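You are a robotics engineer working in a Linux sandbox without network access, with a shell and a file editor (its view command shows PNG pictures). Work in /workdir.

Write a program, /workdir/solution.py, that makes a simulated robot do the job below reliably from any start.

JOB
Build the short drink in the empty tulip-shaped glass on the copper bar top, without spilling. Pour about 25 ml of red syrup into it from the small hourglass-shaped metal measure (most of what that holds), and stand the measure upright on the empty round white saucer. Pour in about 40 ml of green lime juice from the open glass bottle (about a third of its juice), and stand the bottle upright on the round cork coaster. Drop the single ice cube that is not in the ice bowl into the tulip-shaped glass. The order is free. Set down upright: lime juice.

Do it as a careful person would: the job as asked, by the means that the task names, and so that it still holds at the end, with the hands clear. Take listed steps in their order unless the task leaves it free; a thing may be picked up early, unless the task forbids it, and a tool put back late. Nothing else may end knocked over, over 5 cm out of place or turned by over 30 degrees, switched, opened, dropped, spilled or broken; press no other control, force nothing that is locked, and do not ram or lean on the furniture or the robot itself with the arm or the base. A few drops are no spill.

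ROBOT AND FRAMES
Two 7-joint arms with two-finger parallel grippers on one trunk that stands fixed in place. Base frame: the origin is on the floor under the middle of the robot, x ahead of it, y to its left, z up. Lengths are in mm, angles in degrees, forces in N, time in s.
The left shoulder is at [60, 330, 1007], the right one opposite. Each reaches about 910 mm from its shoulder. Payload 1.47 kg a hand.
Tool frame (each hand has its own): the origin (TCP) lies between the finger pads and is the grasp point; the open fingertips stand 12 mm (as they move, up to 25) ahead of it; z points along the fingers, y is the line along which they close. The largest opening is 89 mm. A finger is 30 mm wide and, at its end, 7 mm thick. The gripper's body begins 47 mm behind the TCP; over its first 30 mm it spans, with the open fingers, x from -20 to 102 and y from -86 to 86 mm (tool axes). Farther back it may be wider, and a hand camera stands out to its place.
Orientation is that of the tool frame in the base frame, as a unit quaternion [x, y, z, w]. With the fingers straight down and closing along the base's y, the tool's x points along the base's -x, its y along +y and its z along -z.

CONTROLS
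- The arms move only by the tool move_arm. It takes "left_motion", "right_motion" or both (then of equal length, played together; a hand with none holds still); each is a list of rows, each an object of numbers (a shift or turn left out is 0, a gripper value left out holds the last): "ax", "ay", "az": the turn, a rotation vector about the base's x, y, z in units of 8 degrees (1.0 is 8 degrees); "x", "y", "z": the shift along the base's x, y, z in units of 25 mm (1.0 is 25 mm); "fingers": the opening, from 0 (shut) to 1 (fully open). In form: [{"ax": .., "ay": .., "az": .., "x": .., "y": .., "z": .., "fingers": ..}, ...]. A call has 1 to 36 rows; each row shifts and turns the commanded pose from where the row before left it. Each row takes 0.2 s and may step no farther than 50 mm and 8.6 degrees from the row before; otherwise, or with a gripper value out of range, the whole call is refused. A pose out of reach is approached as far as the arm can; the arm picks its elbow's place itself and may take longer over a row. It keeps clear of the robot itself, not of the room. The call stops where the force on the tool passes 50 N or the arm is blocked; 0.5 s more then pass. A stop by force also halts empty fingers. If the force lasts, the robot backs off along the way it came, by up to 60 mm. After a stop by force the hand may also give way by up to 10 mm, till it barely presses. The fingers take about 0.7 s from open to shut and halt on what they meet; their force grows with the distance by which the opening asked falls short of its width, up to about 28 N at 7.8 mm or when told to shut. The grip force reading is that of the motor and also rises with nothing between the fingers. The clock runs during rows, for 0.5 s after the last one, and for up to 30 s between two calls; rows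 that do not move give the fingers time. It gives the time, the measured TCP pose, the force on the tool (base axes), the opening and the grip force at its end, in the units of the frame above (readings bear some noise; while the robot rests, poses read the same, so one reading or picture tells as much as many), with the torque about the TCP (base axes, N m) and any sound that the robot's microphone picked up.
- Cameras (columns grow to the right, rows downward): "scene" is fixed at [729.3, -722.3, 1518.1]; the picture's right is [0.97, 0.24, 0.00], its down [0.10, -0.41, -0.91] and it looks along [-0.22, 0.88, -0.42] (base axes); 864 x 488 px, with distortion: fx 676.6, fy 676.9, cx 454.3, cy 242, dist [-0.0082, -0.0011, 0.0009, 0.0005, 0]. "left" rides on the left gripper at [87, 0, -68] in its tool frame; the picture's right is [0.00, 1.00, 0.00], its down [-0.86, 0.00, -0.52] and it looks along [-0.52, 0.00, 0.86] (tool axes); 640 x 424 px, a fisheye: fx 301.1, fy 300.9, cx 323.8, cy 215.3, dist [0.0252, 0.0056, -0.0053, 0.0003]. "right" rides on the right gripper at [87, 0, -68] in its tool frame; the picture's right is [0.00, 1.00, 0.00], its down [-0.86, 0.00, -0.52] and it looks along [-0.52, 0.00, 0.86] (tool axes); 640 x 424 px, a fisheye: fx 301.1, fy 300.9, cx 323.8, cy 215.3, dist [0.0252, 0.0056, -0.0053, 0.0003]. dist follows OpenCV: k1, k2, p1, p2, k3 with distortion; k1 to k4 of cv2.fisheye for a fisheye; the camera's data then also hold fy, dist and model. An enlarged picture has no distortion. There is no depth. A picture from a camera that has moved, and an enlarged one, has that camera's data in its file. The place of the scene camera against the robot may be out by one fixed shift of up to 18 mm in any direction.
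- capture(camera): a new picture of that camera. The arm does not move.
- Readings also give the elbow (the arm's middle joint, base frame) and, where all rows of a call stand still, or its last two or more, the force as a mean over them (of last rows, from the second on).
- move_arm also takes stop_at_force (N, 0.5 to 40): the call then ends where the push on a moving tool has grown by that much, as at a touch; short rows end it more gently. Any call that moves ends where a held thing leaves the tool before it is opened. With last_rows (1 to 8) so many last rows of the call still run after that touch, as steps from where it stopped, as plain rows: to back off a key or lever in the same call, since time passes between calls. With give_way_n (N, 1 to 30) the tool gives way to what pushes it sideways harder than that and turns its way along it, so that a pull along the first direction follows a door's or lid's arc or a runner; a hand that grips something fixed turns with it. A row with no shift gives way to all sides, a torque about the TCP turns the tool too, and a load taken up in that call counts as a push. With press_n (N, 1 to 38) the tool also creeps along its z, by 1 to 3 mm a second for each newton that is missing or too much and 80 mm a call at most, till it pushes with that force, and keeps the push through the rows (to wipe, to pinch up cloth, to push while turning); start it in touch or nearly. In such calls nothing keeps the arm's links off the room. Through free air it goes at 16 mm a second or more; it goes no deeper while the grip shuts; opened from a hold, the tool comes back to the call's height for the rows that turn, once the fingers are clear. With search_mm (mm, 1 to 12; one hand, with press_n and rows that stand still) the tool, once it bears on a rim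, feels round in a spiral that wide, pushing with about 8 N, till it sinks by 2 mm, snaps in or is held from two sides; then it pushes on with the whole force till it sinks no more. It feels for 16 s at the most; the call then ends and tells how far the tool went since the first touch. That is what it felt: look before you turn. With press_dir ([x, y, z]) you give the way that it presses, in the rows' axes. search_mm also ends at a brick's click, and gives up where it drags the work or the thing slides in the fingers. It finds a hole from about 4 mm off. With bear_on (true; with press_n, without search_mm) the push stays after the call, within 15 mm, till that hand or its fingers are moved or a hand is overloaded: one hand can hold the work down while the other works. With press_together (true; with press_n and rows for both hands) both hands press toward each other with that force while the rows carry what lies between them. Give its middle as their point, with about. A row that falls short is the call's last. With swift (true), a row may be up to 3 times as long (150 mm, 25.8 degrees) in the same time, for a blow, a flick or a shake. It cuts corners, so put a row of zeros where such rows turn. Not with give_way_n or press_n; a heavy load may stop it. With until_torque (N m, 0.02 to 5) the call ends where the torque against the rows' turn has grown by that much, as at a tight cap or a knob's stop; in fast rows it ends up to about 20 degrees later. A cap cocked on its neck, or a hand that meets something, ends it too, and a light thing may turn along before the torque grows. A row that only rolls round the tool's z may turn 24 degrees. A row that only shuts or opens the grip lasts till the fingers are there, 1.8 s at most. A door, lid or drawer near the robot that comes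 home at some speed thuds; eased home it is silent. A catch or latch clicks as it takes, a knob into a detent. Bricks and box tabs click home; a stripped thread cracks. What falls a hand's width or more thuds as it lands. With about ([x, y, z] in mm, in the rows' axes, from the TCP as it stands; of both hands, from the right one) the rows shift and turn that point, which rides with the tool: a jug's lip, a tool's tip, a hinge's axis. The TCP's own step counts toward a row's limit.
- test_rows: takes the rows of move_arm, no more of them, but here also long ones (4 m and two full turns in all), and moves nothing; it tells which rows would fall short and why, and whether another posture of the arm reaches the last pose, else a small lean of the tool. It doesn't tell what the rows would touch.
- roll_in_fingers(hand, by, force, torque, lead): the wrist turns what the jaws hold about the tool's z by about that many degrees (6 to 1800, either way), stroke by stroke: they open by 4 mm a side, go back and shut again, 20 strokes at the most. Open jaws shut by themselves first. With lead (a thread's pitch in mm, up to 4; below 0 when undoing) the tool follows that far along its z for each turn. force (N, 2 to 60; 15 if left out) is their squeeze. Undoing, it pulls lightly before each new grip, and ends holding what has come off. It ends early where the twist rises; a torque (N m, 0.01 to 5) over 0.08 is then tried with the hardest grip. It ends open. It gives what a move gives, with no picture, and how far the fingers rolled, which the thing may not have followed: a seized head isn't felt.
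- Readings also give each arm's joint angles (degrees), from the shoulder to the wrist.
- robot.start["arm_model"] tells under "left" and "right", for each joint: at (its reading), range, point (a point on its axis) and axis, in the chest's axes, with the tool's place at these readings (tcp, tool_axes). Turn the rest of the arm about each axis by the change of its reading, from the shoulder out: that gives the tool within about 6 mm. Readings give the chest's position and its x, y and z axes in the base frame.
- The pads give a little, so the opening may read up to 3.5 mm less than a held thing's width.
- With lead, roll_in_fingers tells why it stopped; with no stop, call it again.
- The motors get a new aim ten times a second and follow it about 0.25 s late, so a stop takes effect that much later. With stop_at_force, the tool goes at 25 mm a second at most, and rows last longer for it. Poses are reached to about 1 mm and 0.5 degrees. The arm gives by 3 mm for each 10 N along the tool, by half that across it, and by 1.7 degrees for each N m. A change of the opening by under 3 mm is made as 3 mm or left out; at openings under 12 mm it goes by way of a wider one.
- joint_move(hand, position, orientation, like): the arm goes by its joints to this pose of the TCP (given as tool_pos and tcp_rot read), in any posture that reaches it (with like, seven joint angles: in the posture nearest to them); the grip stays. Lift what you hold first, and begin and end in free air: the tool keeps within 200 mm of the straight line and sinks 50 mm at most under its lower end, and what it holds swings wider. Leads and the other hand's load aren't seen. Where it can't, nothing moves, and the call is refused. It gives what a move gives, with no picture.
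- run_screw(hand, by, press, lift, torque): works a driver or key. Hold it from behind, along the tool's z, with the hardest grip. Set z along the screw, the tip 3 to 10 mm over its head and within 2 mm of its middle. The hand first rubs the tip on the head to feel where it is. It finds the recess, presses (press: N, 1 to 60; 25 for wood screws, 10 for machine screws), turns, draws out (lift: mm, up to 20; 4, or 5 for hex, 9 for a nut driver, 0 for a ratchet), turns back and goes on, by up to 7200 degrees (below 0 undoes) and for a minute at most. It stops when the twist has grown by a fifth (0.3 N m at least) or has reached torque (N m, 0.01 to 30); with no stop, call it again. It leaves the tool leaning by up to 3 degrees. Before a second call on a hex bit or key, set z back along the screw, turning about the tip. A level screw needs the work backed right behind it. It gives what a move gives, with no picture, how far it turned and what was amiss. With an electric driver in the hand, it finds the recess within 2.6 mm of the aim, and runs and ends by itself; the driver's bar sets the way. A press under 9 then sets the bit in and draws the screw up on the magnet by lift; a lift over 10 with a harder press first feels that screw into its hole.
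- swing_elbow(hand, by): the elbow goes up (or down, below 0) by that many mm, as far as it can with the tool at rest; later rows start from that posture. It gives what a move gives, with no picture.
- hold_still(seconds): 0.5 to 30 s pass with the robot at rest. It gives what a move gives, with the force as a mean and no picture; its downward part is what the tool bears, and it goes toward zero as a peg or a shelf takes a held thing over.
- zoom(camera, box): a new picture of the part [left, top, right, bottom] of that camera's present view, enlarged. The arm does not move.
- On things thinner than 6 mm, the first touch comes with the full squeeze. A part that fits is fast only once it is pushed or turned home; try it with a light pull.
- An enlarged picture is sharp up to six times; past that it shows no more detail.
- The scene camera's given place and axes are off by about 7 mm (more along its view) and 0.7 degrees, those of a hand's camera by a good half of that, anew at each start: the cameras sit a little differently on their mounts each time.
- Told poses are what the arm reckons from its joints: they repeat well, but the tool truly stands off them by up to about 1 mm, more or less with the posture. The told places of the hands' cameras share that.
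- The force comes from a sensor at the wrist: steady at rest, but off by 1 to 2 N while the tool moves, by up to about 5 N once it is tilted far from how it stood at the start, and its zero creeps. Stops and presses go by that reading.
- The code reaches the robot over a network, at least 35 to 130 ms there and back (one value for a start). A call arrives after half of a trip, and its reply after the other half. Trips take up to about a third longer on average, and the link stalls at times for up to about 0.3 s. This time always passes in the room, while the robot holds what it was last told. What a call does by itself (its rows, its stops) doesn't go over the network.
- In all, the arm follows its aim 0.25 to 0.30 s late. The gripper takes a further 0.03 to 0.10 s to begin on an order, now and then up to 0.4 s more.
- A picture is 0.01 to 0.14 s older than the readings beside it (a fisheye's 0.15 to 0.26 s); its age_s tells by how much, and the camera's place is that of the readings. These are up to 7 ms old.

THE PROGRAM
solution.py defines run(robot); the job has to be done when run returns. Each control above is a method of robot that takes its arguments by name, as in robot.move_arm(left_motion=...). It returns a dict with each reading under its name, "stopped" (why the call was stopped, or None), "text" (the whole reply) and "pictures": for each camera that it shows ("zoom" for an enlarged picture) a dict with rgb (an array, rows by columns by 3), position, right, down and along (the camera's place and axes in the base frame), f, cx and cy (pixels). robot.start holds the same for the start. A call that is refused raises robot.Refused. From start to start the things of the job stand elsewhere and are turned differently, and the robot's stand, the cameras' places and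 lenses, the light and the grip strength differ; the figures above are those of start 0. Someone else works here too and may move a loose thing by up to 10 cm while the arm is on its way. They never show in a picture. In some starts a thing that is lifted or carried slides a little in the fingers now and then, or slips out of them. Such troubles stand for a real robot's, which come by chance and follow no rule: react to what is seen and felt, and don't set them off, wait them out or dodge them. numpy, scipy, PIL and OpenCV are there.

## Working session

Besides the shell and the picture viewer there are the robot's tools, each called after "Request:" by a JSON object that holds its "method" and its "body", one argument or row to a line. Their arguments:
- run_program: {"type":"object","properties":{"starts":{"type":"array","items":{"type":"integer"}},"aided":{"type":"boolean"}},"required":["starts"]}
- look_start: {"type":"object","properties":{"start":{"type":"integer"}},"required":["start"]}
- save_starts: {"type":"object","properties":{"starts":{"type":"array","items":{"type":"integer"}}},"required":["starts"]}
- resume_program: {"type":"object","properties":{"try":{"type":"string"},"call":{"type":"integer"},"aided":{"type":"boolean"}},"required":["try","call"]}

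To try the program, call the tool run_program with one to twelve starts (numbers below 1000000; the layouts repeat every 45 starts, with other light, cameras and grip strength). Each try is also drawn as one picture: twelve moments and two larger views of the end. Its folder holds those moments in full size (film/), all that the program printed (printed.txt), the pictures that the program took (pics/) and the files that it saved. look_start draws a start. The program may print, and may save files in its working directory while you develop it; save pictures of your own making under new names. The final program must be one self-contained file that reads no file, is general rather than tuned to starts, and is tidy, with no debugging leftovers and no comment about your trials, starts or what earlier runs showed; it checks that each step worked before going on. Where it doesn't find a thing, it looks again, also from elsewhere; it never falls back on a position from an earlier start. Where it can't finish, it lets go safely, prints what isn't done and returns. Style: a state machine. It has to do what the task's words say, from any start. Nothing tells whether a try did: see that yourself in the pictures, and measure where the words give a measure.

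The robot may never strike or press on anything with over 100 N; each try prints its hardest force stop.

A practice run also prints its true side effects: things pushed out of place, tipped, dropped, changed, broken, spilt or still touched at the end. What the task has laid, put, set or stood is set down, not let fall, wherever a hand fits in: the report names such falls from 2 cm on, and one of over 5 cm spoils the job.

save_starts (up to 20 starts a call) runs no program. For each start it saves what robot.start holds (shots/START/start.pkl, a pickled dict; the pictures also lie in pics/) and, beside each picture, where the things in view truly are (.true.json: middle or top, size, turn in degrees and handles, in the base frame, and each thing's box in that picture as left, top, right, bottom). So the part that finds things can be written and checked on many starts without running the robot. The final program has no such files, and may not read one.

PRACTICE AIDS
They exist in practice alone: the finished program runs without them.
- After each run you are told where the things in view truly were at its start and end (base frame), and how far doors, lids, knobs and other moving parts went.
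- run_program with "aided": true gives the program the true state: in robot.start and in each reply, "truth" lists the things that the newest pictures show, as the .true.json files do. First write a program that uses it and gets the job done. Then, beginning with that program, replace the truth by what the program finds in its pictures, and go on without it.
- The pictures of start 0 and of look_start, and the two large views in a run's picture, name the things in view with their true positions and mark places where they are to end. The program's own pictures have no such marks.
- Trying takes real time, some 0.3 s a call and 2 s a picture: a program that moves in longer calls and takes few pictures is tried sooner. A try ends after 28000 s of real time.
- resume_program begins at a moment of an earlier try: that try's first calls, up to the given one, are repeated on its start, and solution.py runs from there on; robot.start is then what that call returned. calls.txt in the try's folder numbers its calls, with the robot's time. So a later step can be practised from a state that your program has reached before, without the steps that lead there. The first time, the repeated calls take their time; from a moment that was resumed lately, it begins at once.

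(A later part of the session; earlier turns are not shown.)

```bash
cd /workdir; ls; ls parts dev runs view | head -120; wc -l parts/*; cat parts/a_head.py parts/b_things.py
```

```text
dev
parts
pics
runs
shots
solution.py
start0
view
dev:
base.py
cam.py
draw.py
hull.py
ikfit.py
kin.py
lay.py
lay2.py
mont.py
offplan.py
static.py

parts:
a_head.py
b_things.py
c_arm.py
d_plan.py

runs:
004_start0
005_start1
006_start25

view:
a.png
b.png
   76 parts/a_head.py
  113 parts/b_things.py
  181 parts/c_arm.py
  310 parts/d_plan.py
  680 total
"""Builds a short drink: syrup from the measure, lime juice from the bottle, one ice cube.

The hand cameras survey the bar top, a sampling planner picks the arm, the grasp and the way
for each step, and the free hand watches the level in the glass while the other one pours.
Lengths are in mm, volumes in ml, angles in degrees (joint angles in radians).
"""
import heapq
import itertools
from dataclasses import dataclass
from functools import cached_property

import cv2
import numpy as np
from scipy import ndimage, optimize
from scipy.spatial import cKDTree
from scipy.spatial.transform import Rotation

HANDS = ("left", "right")
TABLE = 940.0                       # height of the bar top
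TABLE_FRONT = 310.0                 # nothing of the bar lies nearer to the robot
UP = np.array([0.0, 0.0, 1.0])
MAX_OPENING = 89.0


class Trouble(Exception):
    """A step did not work out."""


# ---------------------------------------------------------------- geometry

def unit(v):
    return v / np.linalg.norm(v, axis=-1, keepdims=True)


def heading(yaw, pitch=0.0):
    """Unit vectors with this compass direction that point `pitch` below the level."""
    a, p = np.broadcast_arrays(np.radians(yaw), np.radians(pitch))
    return np.stack([np.cos(a) * np.cos(p), np.sin(a) * np.cos(p), -np.sin(p)], -1)


def bearing(v):
    return np.degrees(np.arctan2(v[..., 1], v[..., 0]))


def wrap(angle):
    return (angle + 180.0) % 360.0 - 180.0


def tool_axes(yaw, pitch):
    """Tool orientation: fingers along the heading, closing level, camera on top."""
    z, x = heading(yaw, pitch), heading(yaw, np.asarray(pitch) - 90.0)
    return np.stack([x, np.cross(z, x), z], -1)


def turn(rotvec):
    """Rotation matrices of rotation vectors given in degrees."""
    rotvec = np.asarray(rotvec, float)
    flat = Rotation.from_rotvec(rotvec.reshape(-1, 3), degrees=True).as_matrix()
    return flat.reshape(rotvec.shape + (3,))


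def turn_between(start, end):
    """Rotation vectors (degrees, base axes) that take one orientation to the other."""
    m = end @ np.swapaxes(start, -1, -2)
    return Rotation.from_matrix(m.reshape(-1, 3, 3)).as_rotvec(degrees=True).reshape(m.shape[:-1])


def apply(matrix, v):
    return (matrix @ v[..., None])[..., 0]


def on_table(xy, height=0.0):
    xy = np.asarray(xy, float)
    return np.concatenate([xy, np.zeros(xy.shape[:-1] + (1,)) + TABLE + height], -1)


# ---------------------------------------------------------------- the things of the job

@dataclass(frozen=True)
class Shape:
    """A thing that is round about its upright axis; profiles are (height, radius) pairs."""
    outside: tuple
    inside: tuple = ()

    @property
    def height(self):
        return self.outside[-1][0]

    @property
    def radius(self):
        return max(r for _, r in self.outside)

    @property
    def rim(self):
        return self.outside[-1][1]

    def radius_at(self, z):
        return np.interp(z, *np.transpose(self.outside))

    def bore_at(self, z):
        return np.interp(z, *np.transpose(self.inside))

    def _slices(self):
        edges = np.linspace(self.inside[0][0], self.height, 401)
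        z = (edges[1:] + edges[:-1]) / 2
        return edges, z, self.bore_at(z), edges[1] - edges[0]

    def volume_at(self, level):
        edges, _, r, dz = self._slices()
        return np.interp(level, edges, np.r_[0, np.cumsum(np.pi * r * r * dz)]) / 1000

    def level_of(self, volume):
        edges = self._slices()[0]
        return np.interp(volume, self.volume_at(edges), edges)

    def holds(self, tilt):
        """What stays inside at this tilt."""
        _, z, r, dz = self._slices()
        slope = np.tan(np.radians(np.clip(tilt, 0.01, 89.99)))
        dry = np.clip((self.inside[-1][1] - (self.height - z) / slope) / r, -1, 1)
        return float(np.sum(r * r * (np.arccos(dry) - dry * np.sqrt(1 - dry * dry))) * dz / 1000)

    def tilt_for(self, volume):
        """The tilt at which this much stays inside."""
        tilts = np.arange(90.0, -0.1, -0.25)
        return float(np.interp(volume, [self.holds(t) for t in tilts], tilts))

    def skin(self, spacing, around):
        """Points on the outside, from the middle of the foot, with the axis as z."""
        z = np.linspace(0, self.height, int(np.ceil(self.height / spacing)) + 1)[:, None, None]
        rings = self.radius_at(z) * heading(np.arange(around) * 360.0 / around) + z * UP
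        return np.r_[np.zeros((1, 3)), rings.reshape(-1, 3)]

    @cached_property
    def _distances(self):
        out, z = np.meshgrid(np.arange(200.0), np.arange(300.0), indexing="ij")
        return ndimage.distance_transform_edt((z > self.height) | (out > self.radius_at(z))).astype(np.float32)

    def distance(self, xy, points):
        """How far points are from this thing when it stands at xy."""
        out = np.hypot(points[..., 0] - xy[0], points[..., 1] - xy[1])
        return self._distances[np.minimum(out + 0.5, 199).astype(np.int32),
                               np.clip(points[..., 2] - TABLE + 0.5, 0, 299).astype(np.int32)]


SHAPES = {
    "glass": Shape(((0, 23), (6, 24), (12, 30), (22, 34), (40, 31.5), (68, 25), (86, 27), (110, 35)),
                   ((8, 20), (13, 28), (22, 32), (40, 29.5), (68, 23), (86, 25), (110, 33.3))),
    "measure": Shape(((0, 19.5), (31, 9), (34, 9), (88, 22)), ((35, 8.2), (88, 21.2))),
    "bottle": Shape(((0, 35.5), (79, 35.5), (148, 22.5), (155, 25), (169, 25)),
                    ((5, 33.3), (79, 33.3), (148, 20.3), (155, 22), (169, 22))),
    "cube": Shape(((0, 17), (25, 17))),
    "coaster": Shape(((0, 50), (6, 50))),
    "saucer": Shape(((0, 35), (20, 75))),
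}


@dataclass(frozen=True)
class Grip:
    """A way to hold a vessel. Pairs are ranges that the planner draws from."""
    lowest: tuple       # height on the vessel of the lower edge of the pads
    pitch: tuple        # how far the fingers point below the level
    ahead: tuple        # how far the vessel's axis lies ahead of the TCP
    opening: tuple      # of the fingers on their way in and out
    width: float        # of the vessel between the pads
    pours: bool


@dataclass(frozen=True)
class Task:
    """What is poured from a vessel, and where the vessel goes afterwards."""
    amount: float
    most_tilt: float
    stand: str
    stand_height: float
    stand_slack: float  # how far from the middle of the stand it may be put
    grips: tuple


TASKS = {
    "measure": Task(25.0, 78.0, "saucer", 9.0, 4.0,
                    (Grip((18.5, 18.5), (22, 40), (5, 12), (40, 66), 26.0, True),
                     Grip((66, 66), (5, 90), (4, 12), (58, 72), 44.0, False))),
    "bottle": Task(40.0, 90.0, "coaster", 6.0, 8.0,
                   (Grip((38, 48), (9, 25), (4, 9), (89, 89), 71.0, True),
                    Grip((132, 132), (0, 90), (4, 11), (66, 80), 50.0, False))),
}
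```

```bash
cd /workdir; cat parts/c_arm.py
```

```text
# ---------------------------------------------------------------- the arms and the room they need

def fingertip(opening):
    """How far the fingertips stand ahead of the TCP."""
    return np.interp(opening, [22, 44, 71, 89], [25, 24, 19, 12])


def hand_balls(opening):
    """Centres (tool frame) and radii of balls that cover the hand at these openings."""
    half, tip = np.asarray(opening, float) / 2, fingertip(opening)
    out, back = np.interp(opening, [0, 44, 89], [46, 64, 78]), np.interp(opening, [0, 44, 89], [-44, -51, -70])
    balls = [(94, 0, -83, 20), (60, 0, -106, 12), (0, 0, -160, 44), (-42, 0, -94, 17), (-42, 0, -108, 17)]
    for side in (-1, 1):
        balls += [(x, side * (half + y), tip - z, r) for x in (-9, 9) for y, z, r in ((5, 5, 6), (7, 21, 8))]
        balls += [(0, side * (half + 13), tip - 45, 14), (0, side * (half + 12 + out) / 2, (tip - 45 + back) / 2, 13),
                  (0, side * out, back, 11), (0, side * 22, -90, 31), (0, side * 14, -125, 36)]
        balls += [(x, side * y, -61, 15) for x in (-10, 10) for y in (13, 39)]
    centres = np.stack([np.stack(np.broadcast_arrays(x, y, z, half)[:3], -1) for x, y, z, _ in balls], -2)
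    return centres.astype(float), np.array([ball[3] for ball in balls], float)


class Arm:
    """Kinematics of one arm, for many postures at once."""

    TURN_LENGTH = 200.0     # mm of error that a radian of error counts for
    LINK_RADII = np.array([50, 50, 50, 50, 50, 48, 46, 46, 40, 42, 42, 43, 43, 43], float)

    def __init__(self, model, chest, rng):
        self.rng = rng
        self.rest = np.radians(model["at"])
        self.low, self.high = np.radians(model["range"]).T
        self.high[5] = min(self.high[5], np.radians(155.0))     # short of folding the hand onto the forearm
        self.points = np.array(model["point"]) + chest
        self.axes = unit(np.array(model["axis"]))
        self.cross = np.cross(np.eye(3), self.axes[:, None])
        self.tcp = np.array(model["tcp"]) + chest
        self.tool = Rotation.from_matrix(np.array(model["tool_axes"]).T).as_matrix()
        self.shoulder = self.points[0]
        seeds = rng.uniform(self.low + 0.2, self.high - 0.2, (150000, 7))
        points, _, _, tool = self.forward(seeds)
        usable = (points[:, 3, 2] > self.shoulder[2] - 20) & (points[:, 6, 2] > TABLE) & (points[:, 6, 0] > 50)
        self.seeds = seeds[usable]
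        self.seed_index = cKDTree(self._pose_key(points[usable, 6], tool[usable]))

    @staticmethod
    def _pose_key(flange, tool):
        return np.c_[flange - 97.0 * tool[:, :, 2], 150.0 * tool[:, :, 2], 60.0 * tool[:, :, 0]]

    def forward(self, q):
        """Joint points, joint axes, tool place and tool orientation."""
        angle = (q - self.rest)[..., None, None]
        turns = np.eye(3) + np.sin(angle) * self.cross + (1 - np.cos(angle)) * (self.cross @ self.cross)
        points, axes = np.empty((2,) + q.shape + (3,))
        rot = turns[..., 0, :, :]
        points[..., 0, :], axes[..., 0, :] = self.points[0], self.axes[0]
        for i in range(1, 7):
            points[..., i, :] = points[..., i - 1, :] + rot @ (self.points[i] - self.points[i - 1])
            axes[..., i, :] = rot @ self.axes[i]
            rot = rot @ turns[..., i, :, :]
        return points, axes, points[..., 6, :] + rot @ (self.tcp - self.points[6]), rot @ self.tool

    def step(self, q, place, rot, damping):
        """The least joint step toward a tool pose, and the error before it."""
        points, axes, tcp, tool = self.forward(q)
        twist = np.cross(np.swapaxes(tool, -1, -2), np.swapaxes(rot, -1, -2)).sum(-2) / 2
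        sine = np.linalg.norm(twist, axis=-1, keepdims=True)
        angle = np.arctan2(sine, ((tool * rot).sum((-1, -2))[..., None] - 1) / 2)
        error = np.concatenate([place - tcp, self.TURN_LENGTH * twist * angle / np.maximum(sine, 1e-9)], -1)
        jac = np.concatenate([np.cross(axes, tcp[..., None, :] - points), self.TURN_LENGTH * axes], -1)
        gram = np.swapaxes(jac, -1, -2) @ jac + damping ** 2 * np.eye(6)
        return (jac @ np.linalg.solve(gram, error[..., None]))[..., 0], np.linalg.norm(error, axis=-1)

    def solve(self, place, rot, q=None):
        """Postures for tool poses, near q or else drawn by chance, and which of them are good."""
        if q is None:
            near = self.seed_index.query(self._pose_key(place - 150.0 * rot[:, :, 2], rot), k=12)[1]
            q = self.seeds[near[np.arange(len(near)), self.rng.integers(0, 12, len(near))]]
        for damping in [40.0] * 4 + [12.0] * 4 + [3.0] * 5:
            dq, error = self.step(q, place, rot, damping)
            dq *= np.minimum(1, 0.6 / np.maximum(np.abs(dq).max(-1, keepdims=True), 1e-9))
            q = np.clip(q + dq, self.low + 0.15, self.high - 0.15)
        return q, error < 0.5

    def follow(self, q, places, rots):
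        """The postures along tool paths, and the strain of each: 1 at a limit or a singular spot."""
        postures, strain = [], np.zeros(len(q))
        for i in range(places.shape[1]):
            before, errors = q, []
            for damping in (6.0, 3.0, 2.0):
                dq, error = self.step(q, places[:, i], rots[:, i], damping)
                q = q + np.clip(dq, -0.6, 0.6)
                errors.append(error)
            haste = np.abs(q - before).max(-1) * self.TURN_LENGTH / (errors[0] + 3.0)
            play = np.minimum(q - self.low, self.high - q).min(-1)
            strain = np.max([strain, haste / 6.0, errors[-1] / 3.0, np.exp((0.1 - play) / 0.15)], 0)
            postures.append(q)
        return np.stack(postures, 1), strain

    def body(self, q, opening):
        """Centres of the balls that cover the links and the hand, their radii, and the tool pose."""
        points, axes, tcp, tool = self.forward(q)
        shoulder, upper, elbow, wrist, flange = (points[..., i, :] for i in (1, 2, 3, 4, 6))
        aside = unit(np.cross(upper - shoulder, elbow - upper))
        fore = axes[..., 4, :] * np.sign(self.axes[4] @ (self.points[4] - self.points[3]))
        back = -tool[..., 2]
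        across = unit(np.cross(back, flange - wrist))
        links = [(shoulder + upper) / 2, (shoulder + 3 * upper) / 4, upper, elbow - 15 * aside, elbow + 65 * aside,
                 (elbow + wrist - 230 * fore) / 2 + 40 * aside, wrist - 220 * fore, wrist - 150 * fore,
                 wrist - 75 * fore + 35 * across, wrist + 35 * across, wrist - 30 * across,
                 flange + 95 * back, flange + 50 * back, (flange + 95 * back + wrist) / 2]
        hand, radii = hand_balls(opening)
        centres = np.concatenate([np.stack(links, -2), tcp[..., None, :] + hand @ np.swapaxes(tool, -1, -2)], -2)
        return centres, np.r_[self.LINK_RADII, radii], tcp, tool

    def outline(self, q):
        """A few large balls (x, y, z, radius) that cover the arm in these postures."""
        centres, radii, tcp, tool = self.body(q, MAX_OPENING)
        hand = (tcp - 45 * tool[..., 2])[..., None, :]
        centres = np.concatenate([centres[..., :17, :], hand], -2)
        sizes = np.broadcast_to(np.r_[radii[:17], 85.0], centres.shape[:-1])
        return np.concatenate([centres, sizes[..., None]], -1)


class Room:
    """What stands in the way: the clutter, as distances on a grid, and the things of the job."""

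    CELL, FAR = 4.0, 110.0
    LOW, HIGH = np.array([200.0, -800.0, TABLE]), np.array([1120.0, 820.0, TABLE + 340])
    GRID = [np.arange(low, high, 4.0, dtype=np.float32) for low, high in zip(LOW, HIGH)]

    def __init__(self, field, things, other=None):
        self.field, self.things, self.other = field, things, other

    @classmethod
    def field_of(cls, heights):
        """Distances to a height map that is laid on the grid."""
        field = np.full([len(axis) for axis in cls.GRID], cls.FAR, np.float32)
        for top in np.arange(10.0, heights.max() + 10, 10.0):
            aside = cv2.distanceTransform((heights <= top - 10).astype(np.uint8), cv2.DIST_L2, 5) * cls.CELL
            above = np.maximum(cls.GRID[2] - TABLE - top, 0).astype(np.float32)
            np.minimum(field, np.sqrt(np.minimum(aside, cls.FAR)[..., None] ** 2 + above ** 2), out=field)
        return field

    def without(self, *names):
        return Room(self.field, {name: xy for name, xy in self.things.items() if name not in names}, self.other)

    def distance(self, points):
        nearest = np.full(points.shape[:-1], self.FAR, np.float32)
        low = (points[..., 2] < TABLE + 300) & (points[..., 0] > self.LOW[0])
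        points = points[low].astype(np.float32)
        index = np.clip(((points - self.LOW) / self.CELL + 0.5).astype(np.int32), 0, np.array(self.field.shape) - 1)
        found = self.field[tuple(index.T)]
        for name, xy in self.things.items():
            found = np.minimum(found, SHAPES[name].distance(xy, points))
        nearest[low] = found
        return nearest

    def spare(self, arm, q, opening, load=None):
        """The least spare room of each posture; `load` are held points in the tool frame."""
        centres, radii, tcp, tool = arm.body(q, opening)
        link = np.arange(len(radii)) < len(arm.LINK_RADII)
        x, y, z = np.moveaxis(centres, -1, 0)
        spare = self.distance(centres) - radii - np.where(link, 8.0, 4.0)
        table = np.hypot(np.maximum(TABLE_FRONT - x, 0), np.maximum(z - TABLE, 0)) - radii
        spare = np.minimum(spare, np.where(link, table - 8.0, 6.0 * (table - 2.0))).min(-1)
        outer, x, y, z = np.arange(6, 19), x[..., :19], y[..., :19], z[..., :19]
        post = np.minimum(np.hypot(x, y) - 70.0, z - 800.0) - radii[:19]
        stands = np.sqrt((x - 60.0) ** 2 + (np.abs(y) - 330.0) ** 2 + np.maximum(z - 1060.0, 0) ** 2) - 120.0 - radii[:19]
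        fold = np.linalg.norm(centres[..., outer[2:], None, :] - centres[..., None, :2, :], axis=-1)
        spare = np.min([spare, post.min(-1), stands[..., outer].min(-1),
                        (fold - radii[outer[2:], None] - 65.0).min((-1, -2))], 0)
        if load is not None:
            spare = np.minimum(spare, self.distance(tcp[..., None, :] + load @ np.swapaxes(tool, -1, -2)).min(-1) - 3.0)
        if self.other is not None:
            mine, theirs = arm.outline(q), self.other.reshape(-1, 4)
            squared = (mine[..., :3] ** 2).sum(-1)[..., None] + (theirs[:, :3] ** 2).sum(-1) - 2 * mine[..., :3] @ theirs[:, :3].T
            apart = (np.sqrt(np.maximum(squared, 0)) - theirs[:, 3]).min(-1) - mine[..., 3]
            spare = np.minimum(spare, apart.min(-1) - 25.0)
        return spare
```

```bash
cd /workdir; cat parts/d_plan.py
```

```text
# ---------------------------------------------------------------- planning

LIP_SHORT = 10.0        # the lip stays this far short of the middle of the glass
LIP_GAP = 9.0           # room kept between the rim of the glass and what is above it
HOVER = 25.0            # height over the support at which carrying starts and ends


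class Batch(dict):
    """Candidate plans: equally long arrays by name, with the posture "q" and the "cost" so far."""

    def __len__(self):
        return len(self["cost"])

    @classmethod
    def join(cls, batches):
        batches = [batch for batch in batches if len(batch)]
        if not batches:
            return cls(cost=np.zeros(0))
        return cls({name: np.concatenate([batch[name] for batch in batches]) for name in batches[0]})

    def take(self, index):
        return Batch({name: values[index] for name, values in self.items()})

    def best(self, count=1):
        return self.take(np.argsort(self["cost"])[:count])

    def draw(self, count, rng):
        """So many candidates drawn from these, the cheap ones more often."""
        weights = np.exp((self["cost"].min() - self["cost"]) / 1.5)
        return self.take(rng.choice(len(self), count, p=weights / weights.sum()))


def pose_path(keys, counts):
    """Tool paths through key poses (place, orientation), with so many steps from each to the next."""
    places, rots = [], []
    for (p0, r0), (p1, r1), count in zip(keys, keys[1:], counts):
        s = np.linspace(0, 1, count + 1)[1:, None]
        places.append(p0[:, None] + s * (p1 - p0)[:, None])
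        rots.append(turn(s * turn_between(r0, r1)[:, None]) @ r0[:, None])
    return np.concatenate(places, 1), np.concatenate(rots, 1)


def upright_pose(plans, foot, yaw):
    """The tool pose that has the held vessel upright with its foot there."""
    rot = tool_axes(yaw, plans["pitch"])
    return foot - apply(rot, plans["foot"]), rot


def held_points(plans, points):
    """Points of the held vessel, in the tool frame."""
    return plans["foot"][:, None] + points @ tool_axes(0.0, plans["pitch"])


def carry_keys(plans, start, start_yaw, vias, end, end_yaw):
    return [upright_pose(plans, start, start_yaw), upright_pose(plans, vias[:, 0], start_yaw),
            upright_pose(plans, vias.mean(1), (start_yaw + end_yaw) / 2),
            upright_pose(plans, vias[:, 1], end_yaw), upright_pose(plans, end, end_yaw)]


def pour_poses(plans, vessel, glass, tilts):
    """Tool poses that tip the vessel about its lip, which stays as low over the glass as it can."""
    shape = SHAPES[vessel]
    upright = tool_axes(plans["pour_yaw"], plans["pitch"])
    toward = heading(plans["pour_yaw"] + plans["pour_side"])
    lip = plans["foot"] + apply(np.swapaxes(upright, 1, 2), shape.height * UP + shape.rim * toward)
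    (hand, radii), skin = hand_balls(plans["width"]), held_points(plans, shape.skin(14.0, 8))
    points = np.concatenate([hand, skin], 1) - lip[:, None]
    radii = np.r_[radii, np.zeros(skin.shape[1])] + LIP_GAP
    grid = np.arange(0.0, 106.0, 7.0)

    def tipped(angles):
        return turn(np.asarray(angles)[:, None] * np.cross(UP, toward)[:, None]) @ upright[:, None]

    spots = points[:, None] @ np.swapaxes(tipped(grid), 2, 3) - LIP_SHORT * toward[:, None, None]
    beside = np.maximum(np.hypot(spots[..., 0], spots[..., 1]) - SHAPES["glass"].rim, 0)
    over = np.where(beside < radii, np.sqrt(np.maximum(radii ** 2 - beside ** 2, 0)) - spots[..., 2], 0).max(-1)
    over = np.maximum(over, -spots[..., hand.shape[1]:, 2].min(-1) - 30.0)
    over = np.maximum.accumulate(over[:, ::-1], 1)[:, ::-1]
    weights = np.array([np.interp(tilts, grid, row) for row in np.eye(len(grid))])
    lips = on_table(glass, SHAPES["glass"].height) - LIP_SHORT * toward[:, None] + (over @ weights)[..., None] * UP
    rots = tipped(tilts)
    return lips - apply(rots, lip[:, None]), rots


def tightness(spare):
    return 3.0 * np.exp(-np.maximum(spare, 0) / 10.0)


class Planner:
    """Tries many ways to do a step with one arm and keeps those that get through."""

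    def __init__(self, arm, room, effort=1.0):
        self.arm, self.rng, self.room, self.effort = arm, arm.rng, room, effort

    def count(self, usual):
        return int(usual * self.effort)

    def postures(self, plans, place, rot, room, q=None):
        """Gives each candidate a free posture for its tool pose; drops those without one."""
        near = np.linalg.norm(place - 247.0 * rot[:, :, 2] - self.arm.shoulder, axis=1) < 730.0
        plans = plans.take(near)
        if not len(plans):
            return plans
        plans["q"], found = self.arm.solve(place[near], rot[near], q)
        plans = plans.take(found)
        return plans.take(room.spare(self.arm, plans["q"], plans["opening"]) > 0)

    def along(self, plans, places, rots, opening, room, load=None):
        """Moves the candidates along their tool paths; drops those that do not get through."""
        alive, q = np.arange(len(plans)), plans["q"].copy()
        spare, strain = np.full(len(plans), np.inf), np.zeros(len(plans))
        for i in range(0, places.shape[1], 3):
            if not len(alive):
                break
            postures, effort = self.arm.follow(q[alive], places[alive, i:i + 3], rots[alive, i:i + 3])
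            free = room.spare(self.arm, postures, opening[alive, None], None if load is None else load[alive, None])
            q[alive], strain[alive] = postures[:, -1], np.maximum(strain[alive], effort)
            spare[alive] = np.minimum(spare[alive], free.min(1))
            alive = alive[(spare[alive] > 0) & (strain[alive] < 1)]
        plans = Batch(plans, q=q, cost=plans["cost"] + tightness(spare) + 2.0 * np.minimum(strain, 1) ** 2)
        return plans.take(alive)

    def hand_ways(self, plans, vessel, yaw):
        """Draws straight ways between the hold and free air; gives them and the room they leave the vessel."""
        slope = self.rng.uniform(0, 90, len(plans))
        way = -(70.0 + 0.3 * slope)[:, None] * heading(yaw, slope)
        place, rot = upright_pose(plans, on_table([0, 0]), yaw)
        hand, radii = hand_balls(plans["opening"])
        spots = place[:, None] + hand @ np.swapaxes(rot, 1, 2) + np.linspace(0, 1, 9)[:, None, None, None] * way[:, None]
        return way, (SHAPES[vessel].distance((0, 0), spots) - radii).min((0, 2)) - 3.0

    def grasps(self, vessel, to_pour):
        """Ways to take hold of a vessel and to lift it."""
        grips = [grip for grip in TASKS[vessel].grips if grip.pours or not to_pour]
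        return Batch.join([self.grasps_with(vessel, grip) for grip in grips])

    def grasps_with(self, vessel, grip):
        count, foot, room = self.count(4000), on_table(self.room.things[vessel]), self.room.without(vessel)
        lowest, pitch, ahead, opening = (self.rng.uniform(*span, count)
                                         for span in (grip.lowest, grip.pitch, grip.ahead, grip.opening))
        up = tool_axes(0.0, pitch)[:, 2]
        height = lowest + np.minimum(15.0 / (up[:, 0] + 1e-6), (fingertip(grip.width) - ahead) / (1e-6 - up[:, 2]))
        yaw = bearing(foot - self.arm.shoulder) + self.rng.uniform(-1, 1, count) * (105.0 + 0.8 * pitch)
        plans = Batch(cost=(ahead - grip.ahead[0]) / 12.0 + (0.0 if grip.pours else 1.0), pitch=pitch, opening=opening,
                      width=np.full(count, grip.width), foot=ahead[:, None] * UP - height[:, None] * up,
                      grasp_yaw=yaw, yaw=yaw, at=np.tile(foot + HOVER * UP, (count, 1)))
        plans["way_in"], own = self.hand_ways(plans, vessel, yaw)
        plans["cost"] = plans["cost"] + 1.5 * np.exp(-own / 3.0)
        plans = plans.take(own > 0)
        plans = self.postures(plans, *upright_pose(plans, foot, plans["yaw"]), room)
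        if not len(plans):
            return plans
        plans["grasp_q"] = plans["q"]
        place, rot = upright_pose(plans, foot, plans["yaw"])
        path = pose_path([(place, rot), (place + plans["way_in"], rot)], [6])
        plans = self.along(plans, *path, plans["opening"], room)
        plans["ready_q"], plans["q"] = plans["q"], plans["grasp_q"]
        place, rot = upright_pose(plans, plans["at"], plans["yaw"])
        return self.along(plans, place[:, None], rot[:, None], plans["width"], room)

    def carry(self, plans, name, vessel, end, end_yaw):
        """Adds a way to carry the vessel upright: up, across and down to the foot place `end`."""
        count, start, start_yaw = len(plans), plans["at"], plans["yaw"]
        level = np.maximum(self.rng.choice([0.0, 135.0, 195.0, 230.0], count) + TABLE, np.maximum(start[:, 2], end[:, 2]))
        vias = []
        for spot in (start, end):
            pull = self.rng.choice([0.0, 0.0, 0.0, 30.0, 70.0, 140.0], count)
            way = bearing(self.arm.shoulder - spot) + self.rng.normal(0, 25, count)
            vias.append(np.c_[(spot + pull[:, None] * heading(way))[:, :2], level])
            plans["cost"] = plans["cost"] + pull / 500.0
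        vias = np.stack(vias, 1)
        plans[name + "_vias"], plans["at"], plans["yaw"] = vias, end, end_yaw
        plans["cost"] = plans["cost"] + np.abs(end_yaw - start_yaw) / 200.0 + (level - TABLE) / 1000.0
        path = pose_path(carry_keys(plans, start, start_yaw, vias, end, end_yaw), [6, 6, 6, 6])
        load = held_points(plans, SHAPES[vessel].skin(45.0, 8))
        return self.along(plans, *path, plans["width"], self.room.without(vessel, TASKS[vessel].stand), load)

    def pours(self, plans, vessel):
        """Adds ways to bring the held vessel to the glass, tip it and right it again."""
        if not len(plans):
            return plans
        count, glass = self.count(700), self.room.things["glass"]
        plans = plans.draw(count, self.rng)
        yaw = bearing(on_table(glass) - self.arm.shoulder) + self.rng.uniform(-80, 80, count)
        plans["pour_yaw"] = plans["yaw"] + wrap(yaw - plans["yaw"])
        plans["pour_side"] = self.rng.choice([-90.0, 90.0], count)
        place, rot = pour_poses(plans, vessel, glass, [0.0])
        plans = self.carry(plans, "pour", vessel, place[:, 0] + apply(rot[:, 0], plans["foot"]), plans["pour_yaw"])
        return self.tips(plans, vessel)

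    def tips(self, plans, vessel):
        if not len(plans):
            return plans
        plans["pour_q"] = plans["q"]
        path = pour_poses(plans, vessel, self.room.things["glass"], np.linspace(0, TASKS[vessel].most_tilt, 13)[1:])
        load = held_points(plans, SHAPES[vessel].skin(45.0, 8))
        plans = self.along(plans, *path, plans["width"], self.room.without(vessel, "glass"), load)
        plans["q"] = plans["pour_q"]
        return plans

    def set_downs(self, plans, vessel, spot=None):
        """Adds ways to carry the vessel to its stand, or else to a spot, and to draw the hand back there."""
        if not len(plans):
            return plans
        count, task = self.count(1500), TASKS[vessel]
        plans = plans.draw(count, self.rng)
        middle = on_table(self.room.things[task.stand], task.stand_height) if spot is None else on_table(spot)
        outward = bearing(middle - self.arm.shoulder)
        short = self.rng.choice([0.0, 1.0], count) * (task.stand_slack if spot is None else 0.0)
        yaw = outward + self.rng.uniform(-1, 1, count) * self.rng.choice([12.0, 40.0, 110.0], count)
        plans["stand_at"] = middle - short[:, None] * heading(outward)
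        plans["stand_yaw"] = plans["yaw"] + wrap(yaw - plans["yaw"])
        plans["way_out"], own = self.hand_ways(plans, vessel, plans["stand_yaw"])
        plans["cost"] = plans["cost"] + short / 5.0 + 1.5 * np.exp(-own / 3.0)
        place, rot = upright_pose(plans, plans["stand_at"], plans["stand_yaw"])
        room = self.room.without(vessel, task.stand) if spot is None else self.room.without(vessel)
        hand, radii = hand_balls(plans["opening"])
        fits = (room.distance(place[:, None] + hand @ np.swapaxes(rot, 1, 2)) - radii).min(1) > 4.0
        near = np.linalg.norm(place - 247.0 * rot[:, :, 2] - self.arm.shoulder, axis=1) < 724.0
        plans = plans.take((own > 0) & fits & near)
        if not len(plans):
            return plans
        plans = self.carry(plans, "stand", vessel, plans["stand_at"] + HOVER * UP, plans["stand_yaw"])
        if not len(plans):
            return plans
        place, rot = upright_pose(plans, plans["stand_at"], plans["stand_yaw"])
        path = pose_path([(place + HOVER * UP, rot), (place, rot), (place + plans["way_out"], rot)], [2, 4])
        return self.along(plans, *path, plans["opening"], room)


def parking_spots(room, count):
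    """Free spots on the bar top, well apart, where a vessel can be stood for a while."""
    places = np.array(list(room.things.values()))
    low, high = places.min(0), places.max(0)
    grid = np.stack(np.meshgrid(np.arange(low[0], min(high[0], 790.0), 10.0),
                                np.arange(low[1] - 40.0, high[1] + 40.0, 10.0)), -1).reshape(-1, 2)
    fixed = room.without(*TASKS)
    free = np.min([fixed.distance(on_table(grid, height)) for height in (4.0, 18.0, 80.0)], 0)
    merit = np.minimum(fixed.distance(on_table(grid, 70.0)), 105.0) - np.abs(grid[:, 0] - 560.0) / 10.0
    merit[free < 55.0] = -np.inf
    spots = []
    while len(spots) < count and np.isfinite(merit.max()):
        spots.append(grid[np.argmax(merit)])
        merit[np.linalg.norm(grid - spots[-1], axis=1) < 90.0] = -np.inf
    return spots


@dataclass
class Move:
    """One hold of a vessel: taken up, perhaps poured from, and set down on its stand or at a spot."""
    vessel: str
    pours: bool
    spot: object
    hand: str = None
    plan: Batch = None


def plan_moves(arms, room, parked, to_pour, to_stand, budget=70):
    """The cheapest series of moves that does what is left with the vessels (lazy best-first search)."""
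    spots, known, order = parking_spots(room, 6), {}, itertools.count()

    def work_out(move, places):
        options = []
        for hand, other in (HANDS, HANDS[::-1]):
            planner = Planner(arms[hand], Room(room.field, {**room.things, **places}, parked[other]))
            key = (hand, move.vessel, move.pours, *(tuple(xy) for xy in places.values()))
            if key not in known:
                known[key] = planner.grasps(move.vessel, move.pours)
                known[key] = planner.pours(known[key], move.vessel) if move.pours else known[key]
            plans = planner.set_downs(known[key], move.vessel, move.spot)
            if len(plans):
                options.append((plans["cost"].min(), hand, plans.best(8)))
        cost, move.hand, move.plan = min(options, default=(None, None, None))
        return cost

    def still_to_pay(pours, stands):
        return MOVE_COST * len(stands) + POUR_COST * len(pours)

    queue = [(0.0, next(order), 0.0, [], {name: room.things[name] for name in TASKS}, set(to_pour), set(to_stand))]
    while queue and budget > 0:
        _, _, paid, moves, places, pours, stands = heapq.heappop(queue)
        if moves and moves[-1].plan is None:
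            move, budget = moves[-1], budget - 1
            cost = work_out(move, places)
            if cost is not None:
                end = room.things[TASKS[move.vessel].stand] if move.spot is None else move.spot
                pours = pours - {move.vessel} if move.pours else pours
                stands = stands - {move.vessel} if move.spot is None else stands | {move.vessel}
                paid += cost + MOVE_COST - 4.0
                heapq.heappush(queue, (paid + 1.5 * still_to_pay(pours, stands), next(order), paid, moves,
                                       {**places, move.vessel: end}, pours, stands))
            continue
        if not stands:
            return moves
        for vessel in sorted(stands):
            held = sum(move.vessel == vessel for move in moves)
            others = [xy for name, xy in places.items() if name != vessel]
            free = [spot for spot in spots if held < 2 and np.linalg.norm(spot - others, axis=1).min() > 110.0]
            options = [(0.0, Move(vessel, vessel in pours, None))]
            for rank, spot in enumerate(free):
                options += [(MOVE_COST + rank + (not pour), Move(vessel, pour, spot)) for pour in {False, vessel in pours}]
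            for extra, move in options:
                heapq.heappush(queue, (paid + 1.5 * still_to_pay(pours, stands) + extra, next(order), paid,
                                       moves + [move], places, pours, stands))
    return None


MOVE_COST, POUR_COST = 8.0, 2.0
```

```bash
cd /workdir; cat dev/offplan.py dev/lay.py dev/cam.py dev/mont.py dev/base.py
```

```text
import sys,time,pickle; sys.path.insert(0,'dev')
for f in ['a_head','b_things','c_arm','d_plan']: exec(open(f'parts/{f}.py').read())
from lay import truth
NAMES={'glass':'tulip glass','measure':'spirit measure','bottle':'lime juice bottle','cube':'ice cube','coaster':'coaster','saucer':'saucer'}
CLUT=[(438,390,33,156),(438,390,50,197),(489,486,29,165),(489,486,10,196),(525,-288,29,165),(525,-288,10,196),(406,516,36,172),(472,-182,42,70),(666,-156,51,154),(627,485,51,154),(515,-420,47,175),(450,-535,43,128),(665,-375,41,120),(418,-310,60,14),(531,643,100,50)]
def layout(s):
    L=truth(s); off=np.array([t for t in L if t['name']=='mint sprig'][0]['centre'][:2])-[438,390]
    at={k:np.array([t for t in L if t['name']==v][0]['centre'][:2]) for k,v in NAMES.items()}
    return at,[(np.array(c[:2])+off,c[2],c[3]) for c in CLUT]
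def heights(cl,m=3):
    H=np.zeros((len(Room.GRID[0]),len(Room.GRID[1])))
    for c,r,h in cl: H=np.maximum(H,h*(np.hypot(Room.GRID[0][:,None]-c[0],Room.GRID[1]-c[1])<r+m))
    return H
if __name__=='__main__':
  rng=np.random.default_rng(0)
  d=pickle.load(open(f'shots/0/start.pkl','rb'))
  arms={h:Arm(d['arm_model'][h],np.array(d['chest position']),rng) for h in HANDS}
  for s in map(int,sys.argv[1:]):
    at,cl=layout(s); t0=time.time()
    room=Room(Room.field_of(heights(cl)),at)
    mv=plan_moves(arms,room,dict(left=None,right=None),TASKS,TASKS)
    print(f'{s:2d}',' | '.join(f"{m.vessel[0]}{m.hand[0].upper()}{'P' if m.pours else ''}>{'S' if m.spot is None else m.spot.astype(int)} w{m.plan['width'][0]:.0f} p{m.plan['pitch'][0]:.0f} c{m.plan['cost'][0]:.1f}" for m in mv or []),'%.0fs'%(time.time()-t0),flush=True)
import json,pickle,numpy as np,glob
def truth(s):
    T={}
    L=[]
    for c in ['scene','left','right']:
        for t in json.load(open(f'shots/{s}/pics/000_{c}.true.json'))['things']:
            k=(t['name'],tuple(t['centre']))
            if k not in T: T[k]=t; L.append(t); t['cams']=''
            T[k]['cams']+=c[0]
    return L
if __name__=='__main__':
    main=['tulip glass','spirit measure','lime juice bottle','ice cube','coaster','saucer']
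    names={}
    for s in range(50):
        L=truth(s)
        d=pickle.load(open(f'shots/{s}/start.pkl','rb'))
        print(s,end=' ')
        for m in main:
            t=[x for x in L if x['name']==m]
            if t: t=t[0]; print(m[:4],[int(v) for v in t['centre'][:2]],[int(v) for v in t['size'][::2]],end=' ')
            else: print(m[:4],'NONE',end=' ')
        print('z',L[0]['foot_top_z'][0])
        for t in L: names.setdefault(t['name'],[]).append((s,t))
    for n,v in names.items():
        c=np.array([t['centre'] for s,t in v]); z=np.array([t['size'] for s,t in v])
        print(n,len(v),c.min(0),c.max(0),z.min(0),z.max(0))
import numpy as np, cv2, json
def load(path):
    c = json.load(open(path.replace('.png', '.json')))
    c = {k: (np.array(v) if isinstance(v, list) else v) for k, v in c.items()}
    c['rgb'] = cv2.imread(path)[..., ::-1].copy()
    return c
def project(c, P):
    X = (np.asarray(P, float) - c['position']) @ np.array([c['right'], c['down'], c['along']]).T
    x, y, z = X[..., 0], X[..., 1], X[..., 2]
    m = c.get('model')
    if m == 'fisheye':
        r = np.hypot(x, y); t = np.arctan2(r, z); k = c['dist']
        s = t*(1+k[0]*t**2+k[1]*t**4+k[2]*t**6+k[3]*t**8)/np.maximum(r, 1e-9)
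        u, v = x*s, y*s
    else:
        u, v = x/z, y/z
        if m == 'radial':
            k1, k2, p1, p2, k3 = c['dist']; r2 = u*u+v*v; s = 1+k1*r2+k2*r2**2+k3*r2**3
            u, v = u*s+2*p1*u*v+p2*(r2+2*u*u), v*s+p1*(r2+2*v*v)+2*p2*u*v
    return np.stack([c['f']*u+c['cx'], c.get('fy', c['f'])*v+c['cy']], -1)
def rect(c, o, a, b, ar, br, s=4, grid=10):
    A, B = np.meshgrid(np.arange(ar[0], ar[1], 1/s), np.arange(br[1], br[0], -1/s))
    uv = project(c, np.array(o) + A[..., None]*np.array(a) + B[..., None]*np.array(b)).astype(np.float32)
    im = cv2.remap(c['rgb'][..., ::-1].copy(), uv[..., 0], uv[..., 1], cv2.INTER_CUBIC)
    if grid:
        g = im.copy()
        for x in range(int(np.ceil(ar[0]/grid))*grid, int(ar[1]), grid):
            X = int(round((x-ar[0])*s)); cv2.line(g, (X, 0), (X, im.shape[0]), (0,255,255) if x % (5*grid) == 0 else (0,255,0), 1)
            if x % (2*grid) == 0: cv2.putText(im, str(x), (X+1, 10), 0, 0.35, (0,255,255)); cv2.putText(g, str(x), (X+1, 10), 0, 0.35, (0,255,255))
        for y in range(int(np.ceil(br[0]/grid))*grid, int(br[1]), grid):
            Y = int(round((br[1]-y)*s)); cv2.line(g, (0, Y), (im.shape[1], Y), (0,255,255) if y % (5*grid) == 0 else (0,255,0), 1)
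            if y % (2*grid) == 0: cv2.putText(im, str(y), (0, Y-1), 0, 0.35, (0,255,255)); cv2.putText(g, str(y), (0, Y-1), 0, 0.35, (0,255,255))
        im = cv2.addWeighted(im, 0.65, g, 0.35, 0)
    return im
import sys,cv2,numpy as np
def mont(files,cols,out,scale=1.0,labels=None):
    ims=[cv2.imread(f) if isinstance(f,str) else f for f in files]
    h=max(i.shape[0] for i in ims); w=max(i.shape[1] for i in ims)
    rows=(len(ims)+cols-1)//cols
    M=np.zeros((rows*h,cols*w,3),np.uint8)
    for k,i in enumerate(ims):
        r,c=divmod(k,cols); M[r*h:r*h+i.shape[0],c*w:c*w+i.shape[1]]=i
        if labels: cv2.putText(M,str(labels[k]),(c*w+5,r*h+20),0,0.6,(0,255,255),2)
    if scale!=1: M=cv2.resize(M,None,fx=scale,fy=scale,interpolation=cv2.INTER_AREA if scale<1 else cv2.INTER_CUBIC)
    cv2.imwrite(out,M)
if __name__=='__main__':
    mont(sys.argv[4:],int(sys.argv[1]),sys.argv[3],float(sys.argv[2]))
import time, pickle
import numpy as np, cv2
from scipy.spatial.transform import Rotation as Rot

def tool_rot(yaw, pitch):
    """Fingers point along heading yaw, pitch degrees below level; camera on top."""
    a, p = np.radians(yaw), np.radians(pitch)
    z = np.array([np.cos(a)*np.cos(p), np.sin(a)*np.cos(p), -np.sin(p)])
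    x = np.array([np.cos(a)*np.sin(p), np.sin(a)*np.sin(p), np.cos(p)])
    return np.c_[x, np.cross(z, x), z]

class Bot:
    def __init__(s, robot):
        s.r = robot; s.last = robot.start; s.n = 0; s.log=[]
    def pose(s, h):
        return np.array(s.last[h+'_tool_pos']), Rot.from_quat(s.last[h+'_tcp_rot']).as_matrix()
    def call(s, name, **k):
        t = time.time()
        r = getattr(s.r, name)(**k)
        if 'left_tool_pos' in r: s.last = r
        print(name, 'real %.1f' % (time.time()-t), 'clock', r.get('clock'), 'stopped', r.get('stopped'), list(r.get('pictures', {})))
        return r
    def go(s, h, p, R=None, f=None, step=30, astep=6, **k):
        p0, R0 = s.pose(h)
        R = R0 if R is None else R
        d = np.array(p, float) - p0; w = Rot.from_matrix(R @ R0.T).as_rotvec(degrees=True)
        n = max(1, int(np.ceil(max(np.linalg.norm(d)/step, np.linalg.norm(w)/astep))))
        row = dict(zip(['x','y','z','ax','ay','az'], map(float, np.r_[d/n/25, w/n/8])))
        if f is not None: row['fingers'] = f
        while n > 0:
            m = min(n, 36); n -= m
            r = s.call('move_arm', **{h+'_motion': [row]*m}, **k)
            if r['stopped']: break
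        print('  at', s.last[h+'_tool_pos'], 'want', np.round(p,1), s.last[h+'_joint angles'])
        return r
    def save(s, name, r):
        pickle.dump({k:v for k,v in r.items()}, open(name+'.pkl','wb'))
```

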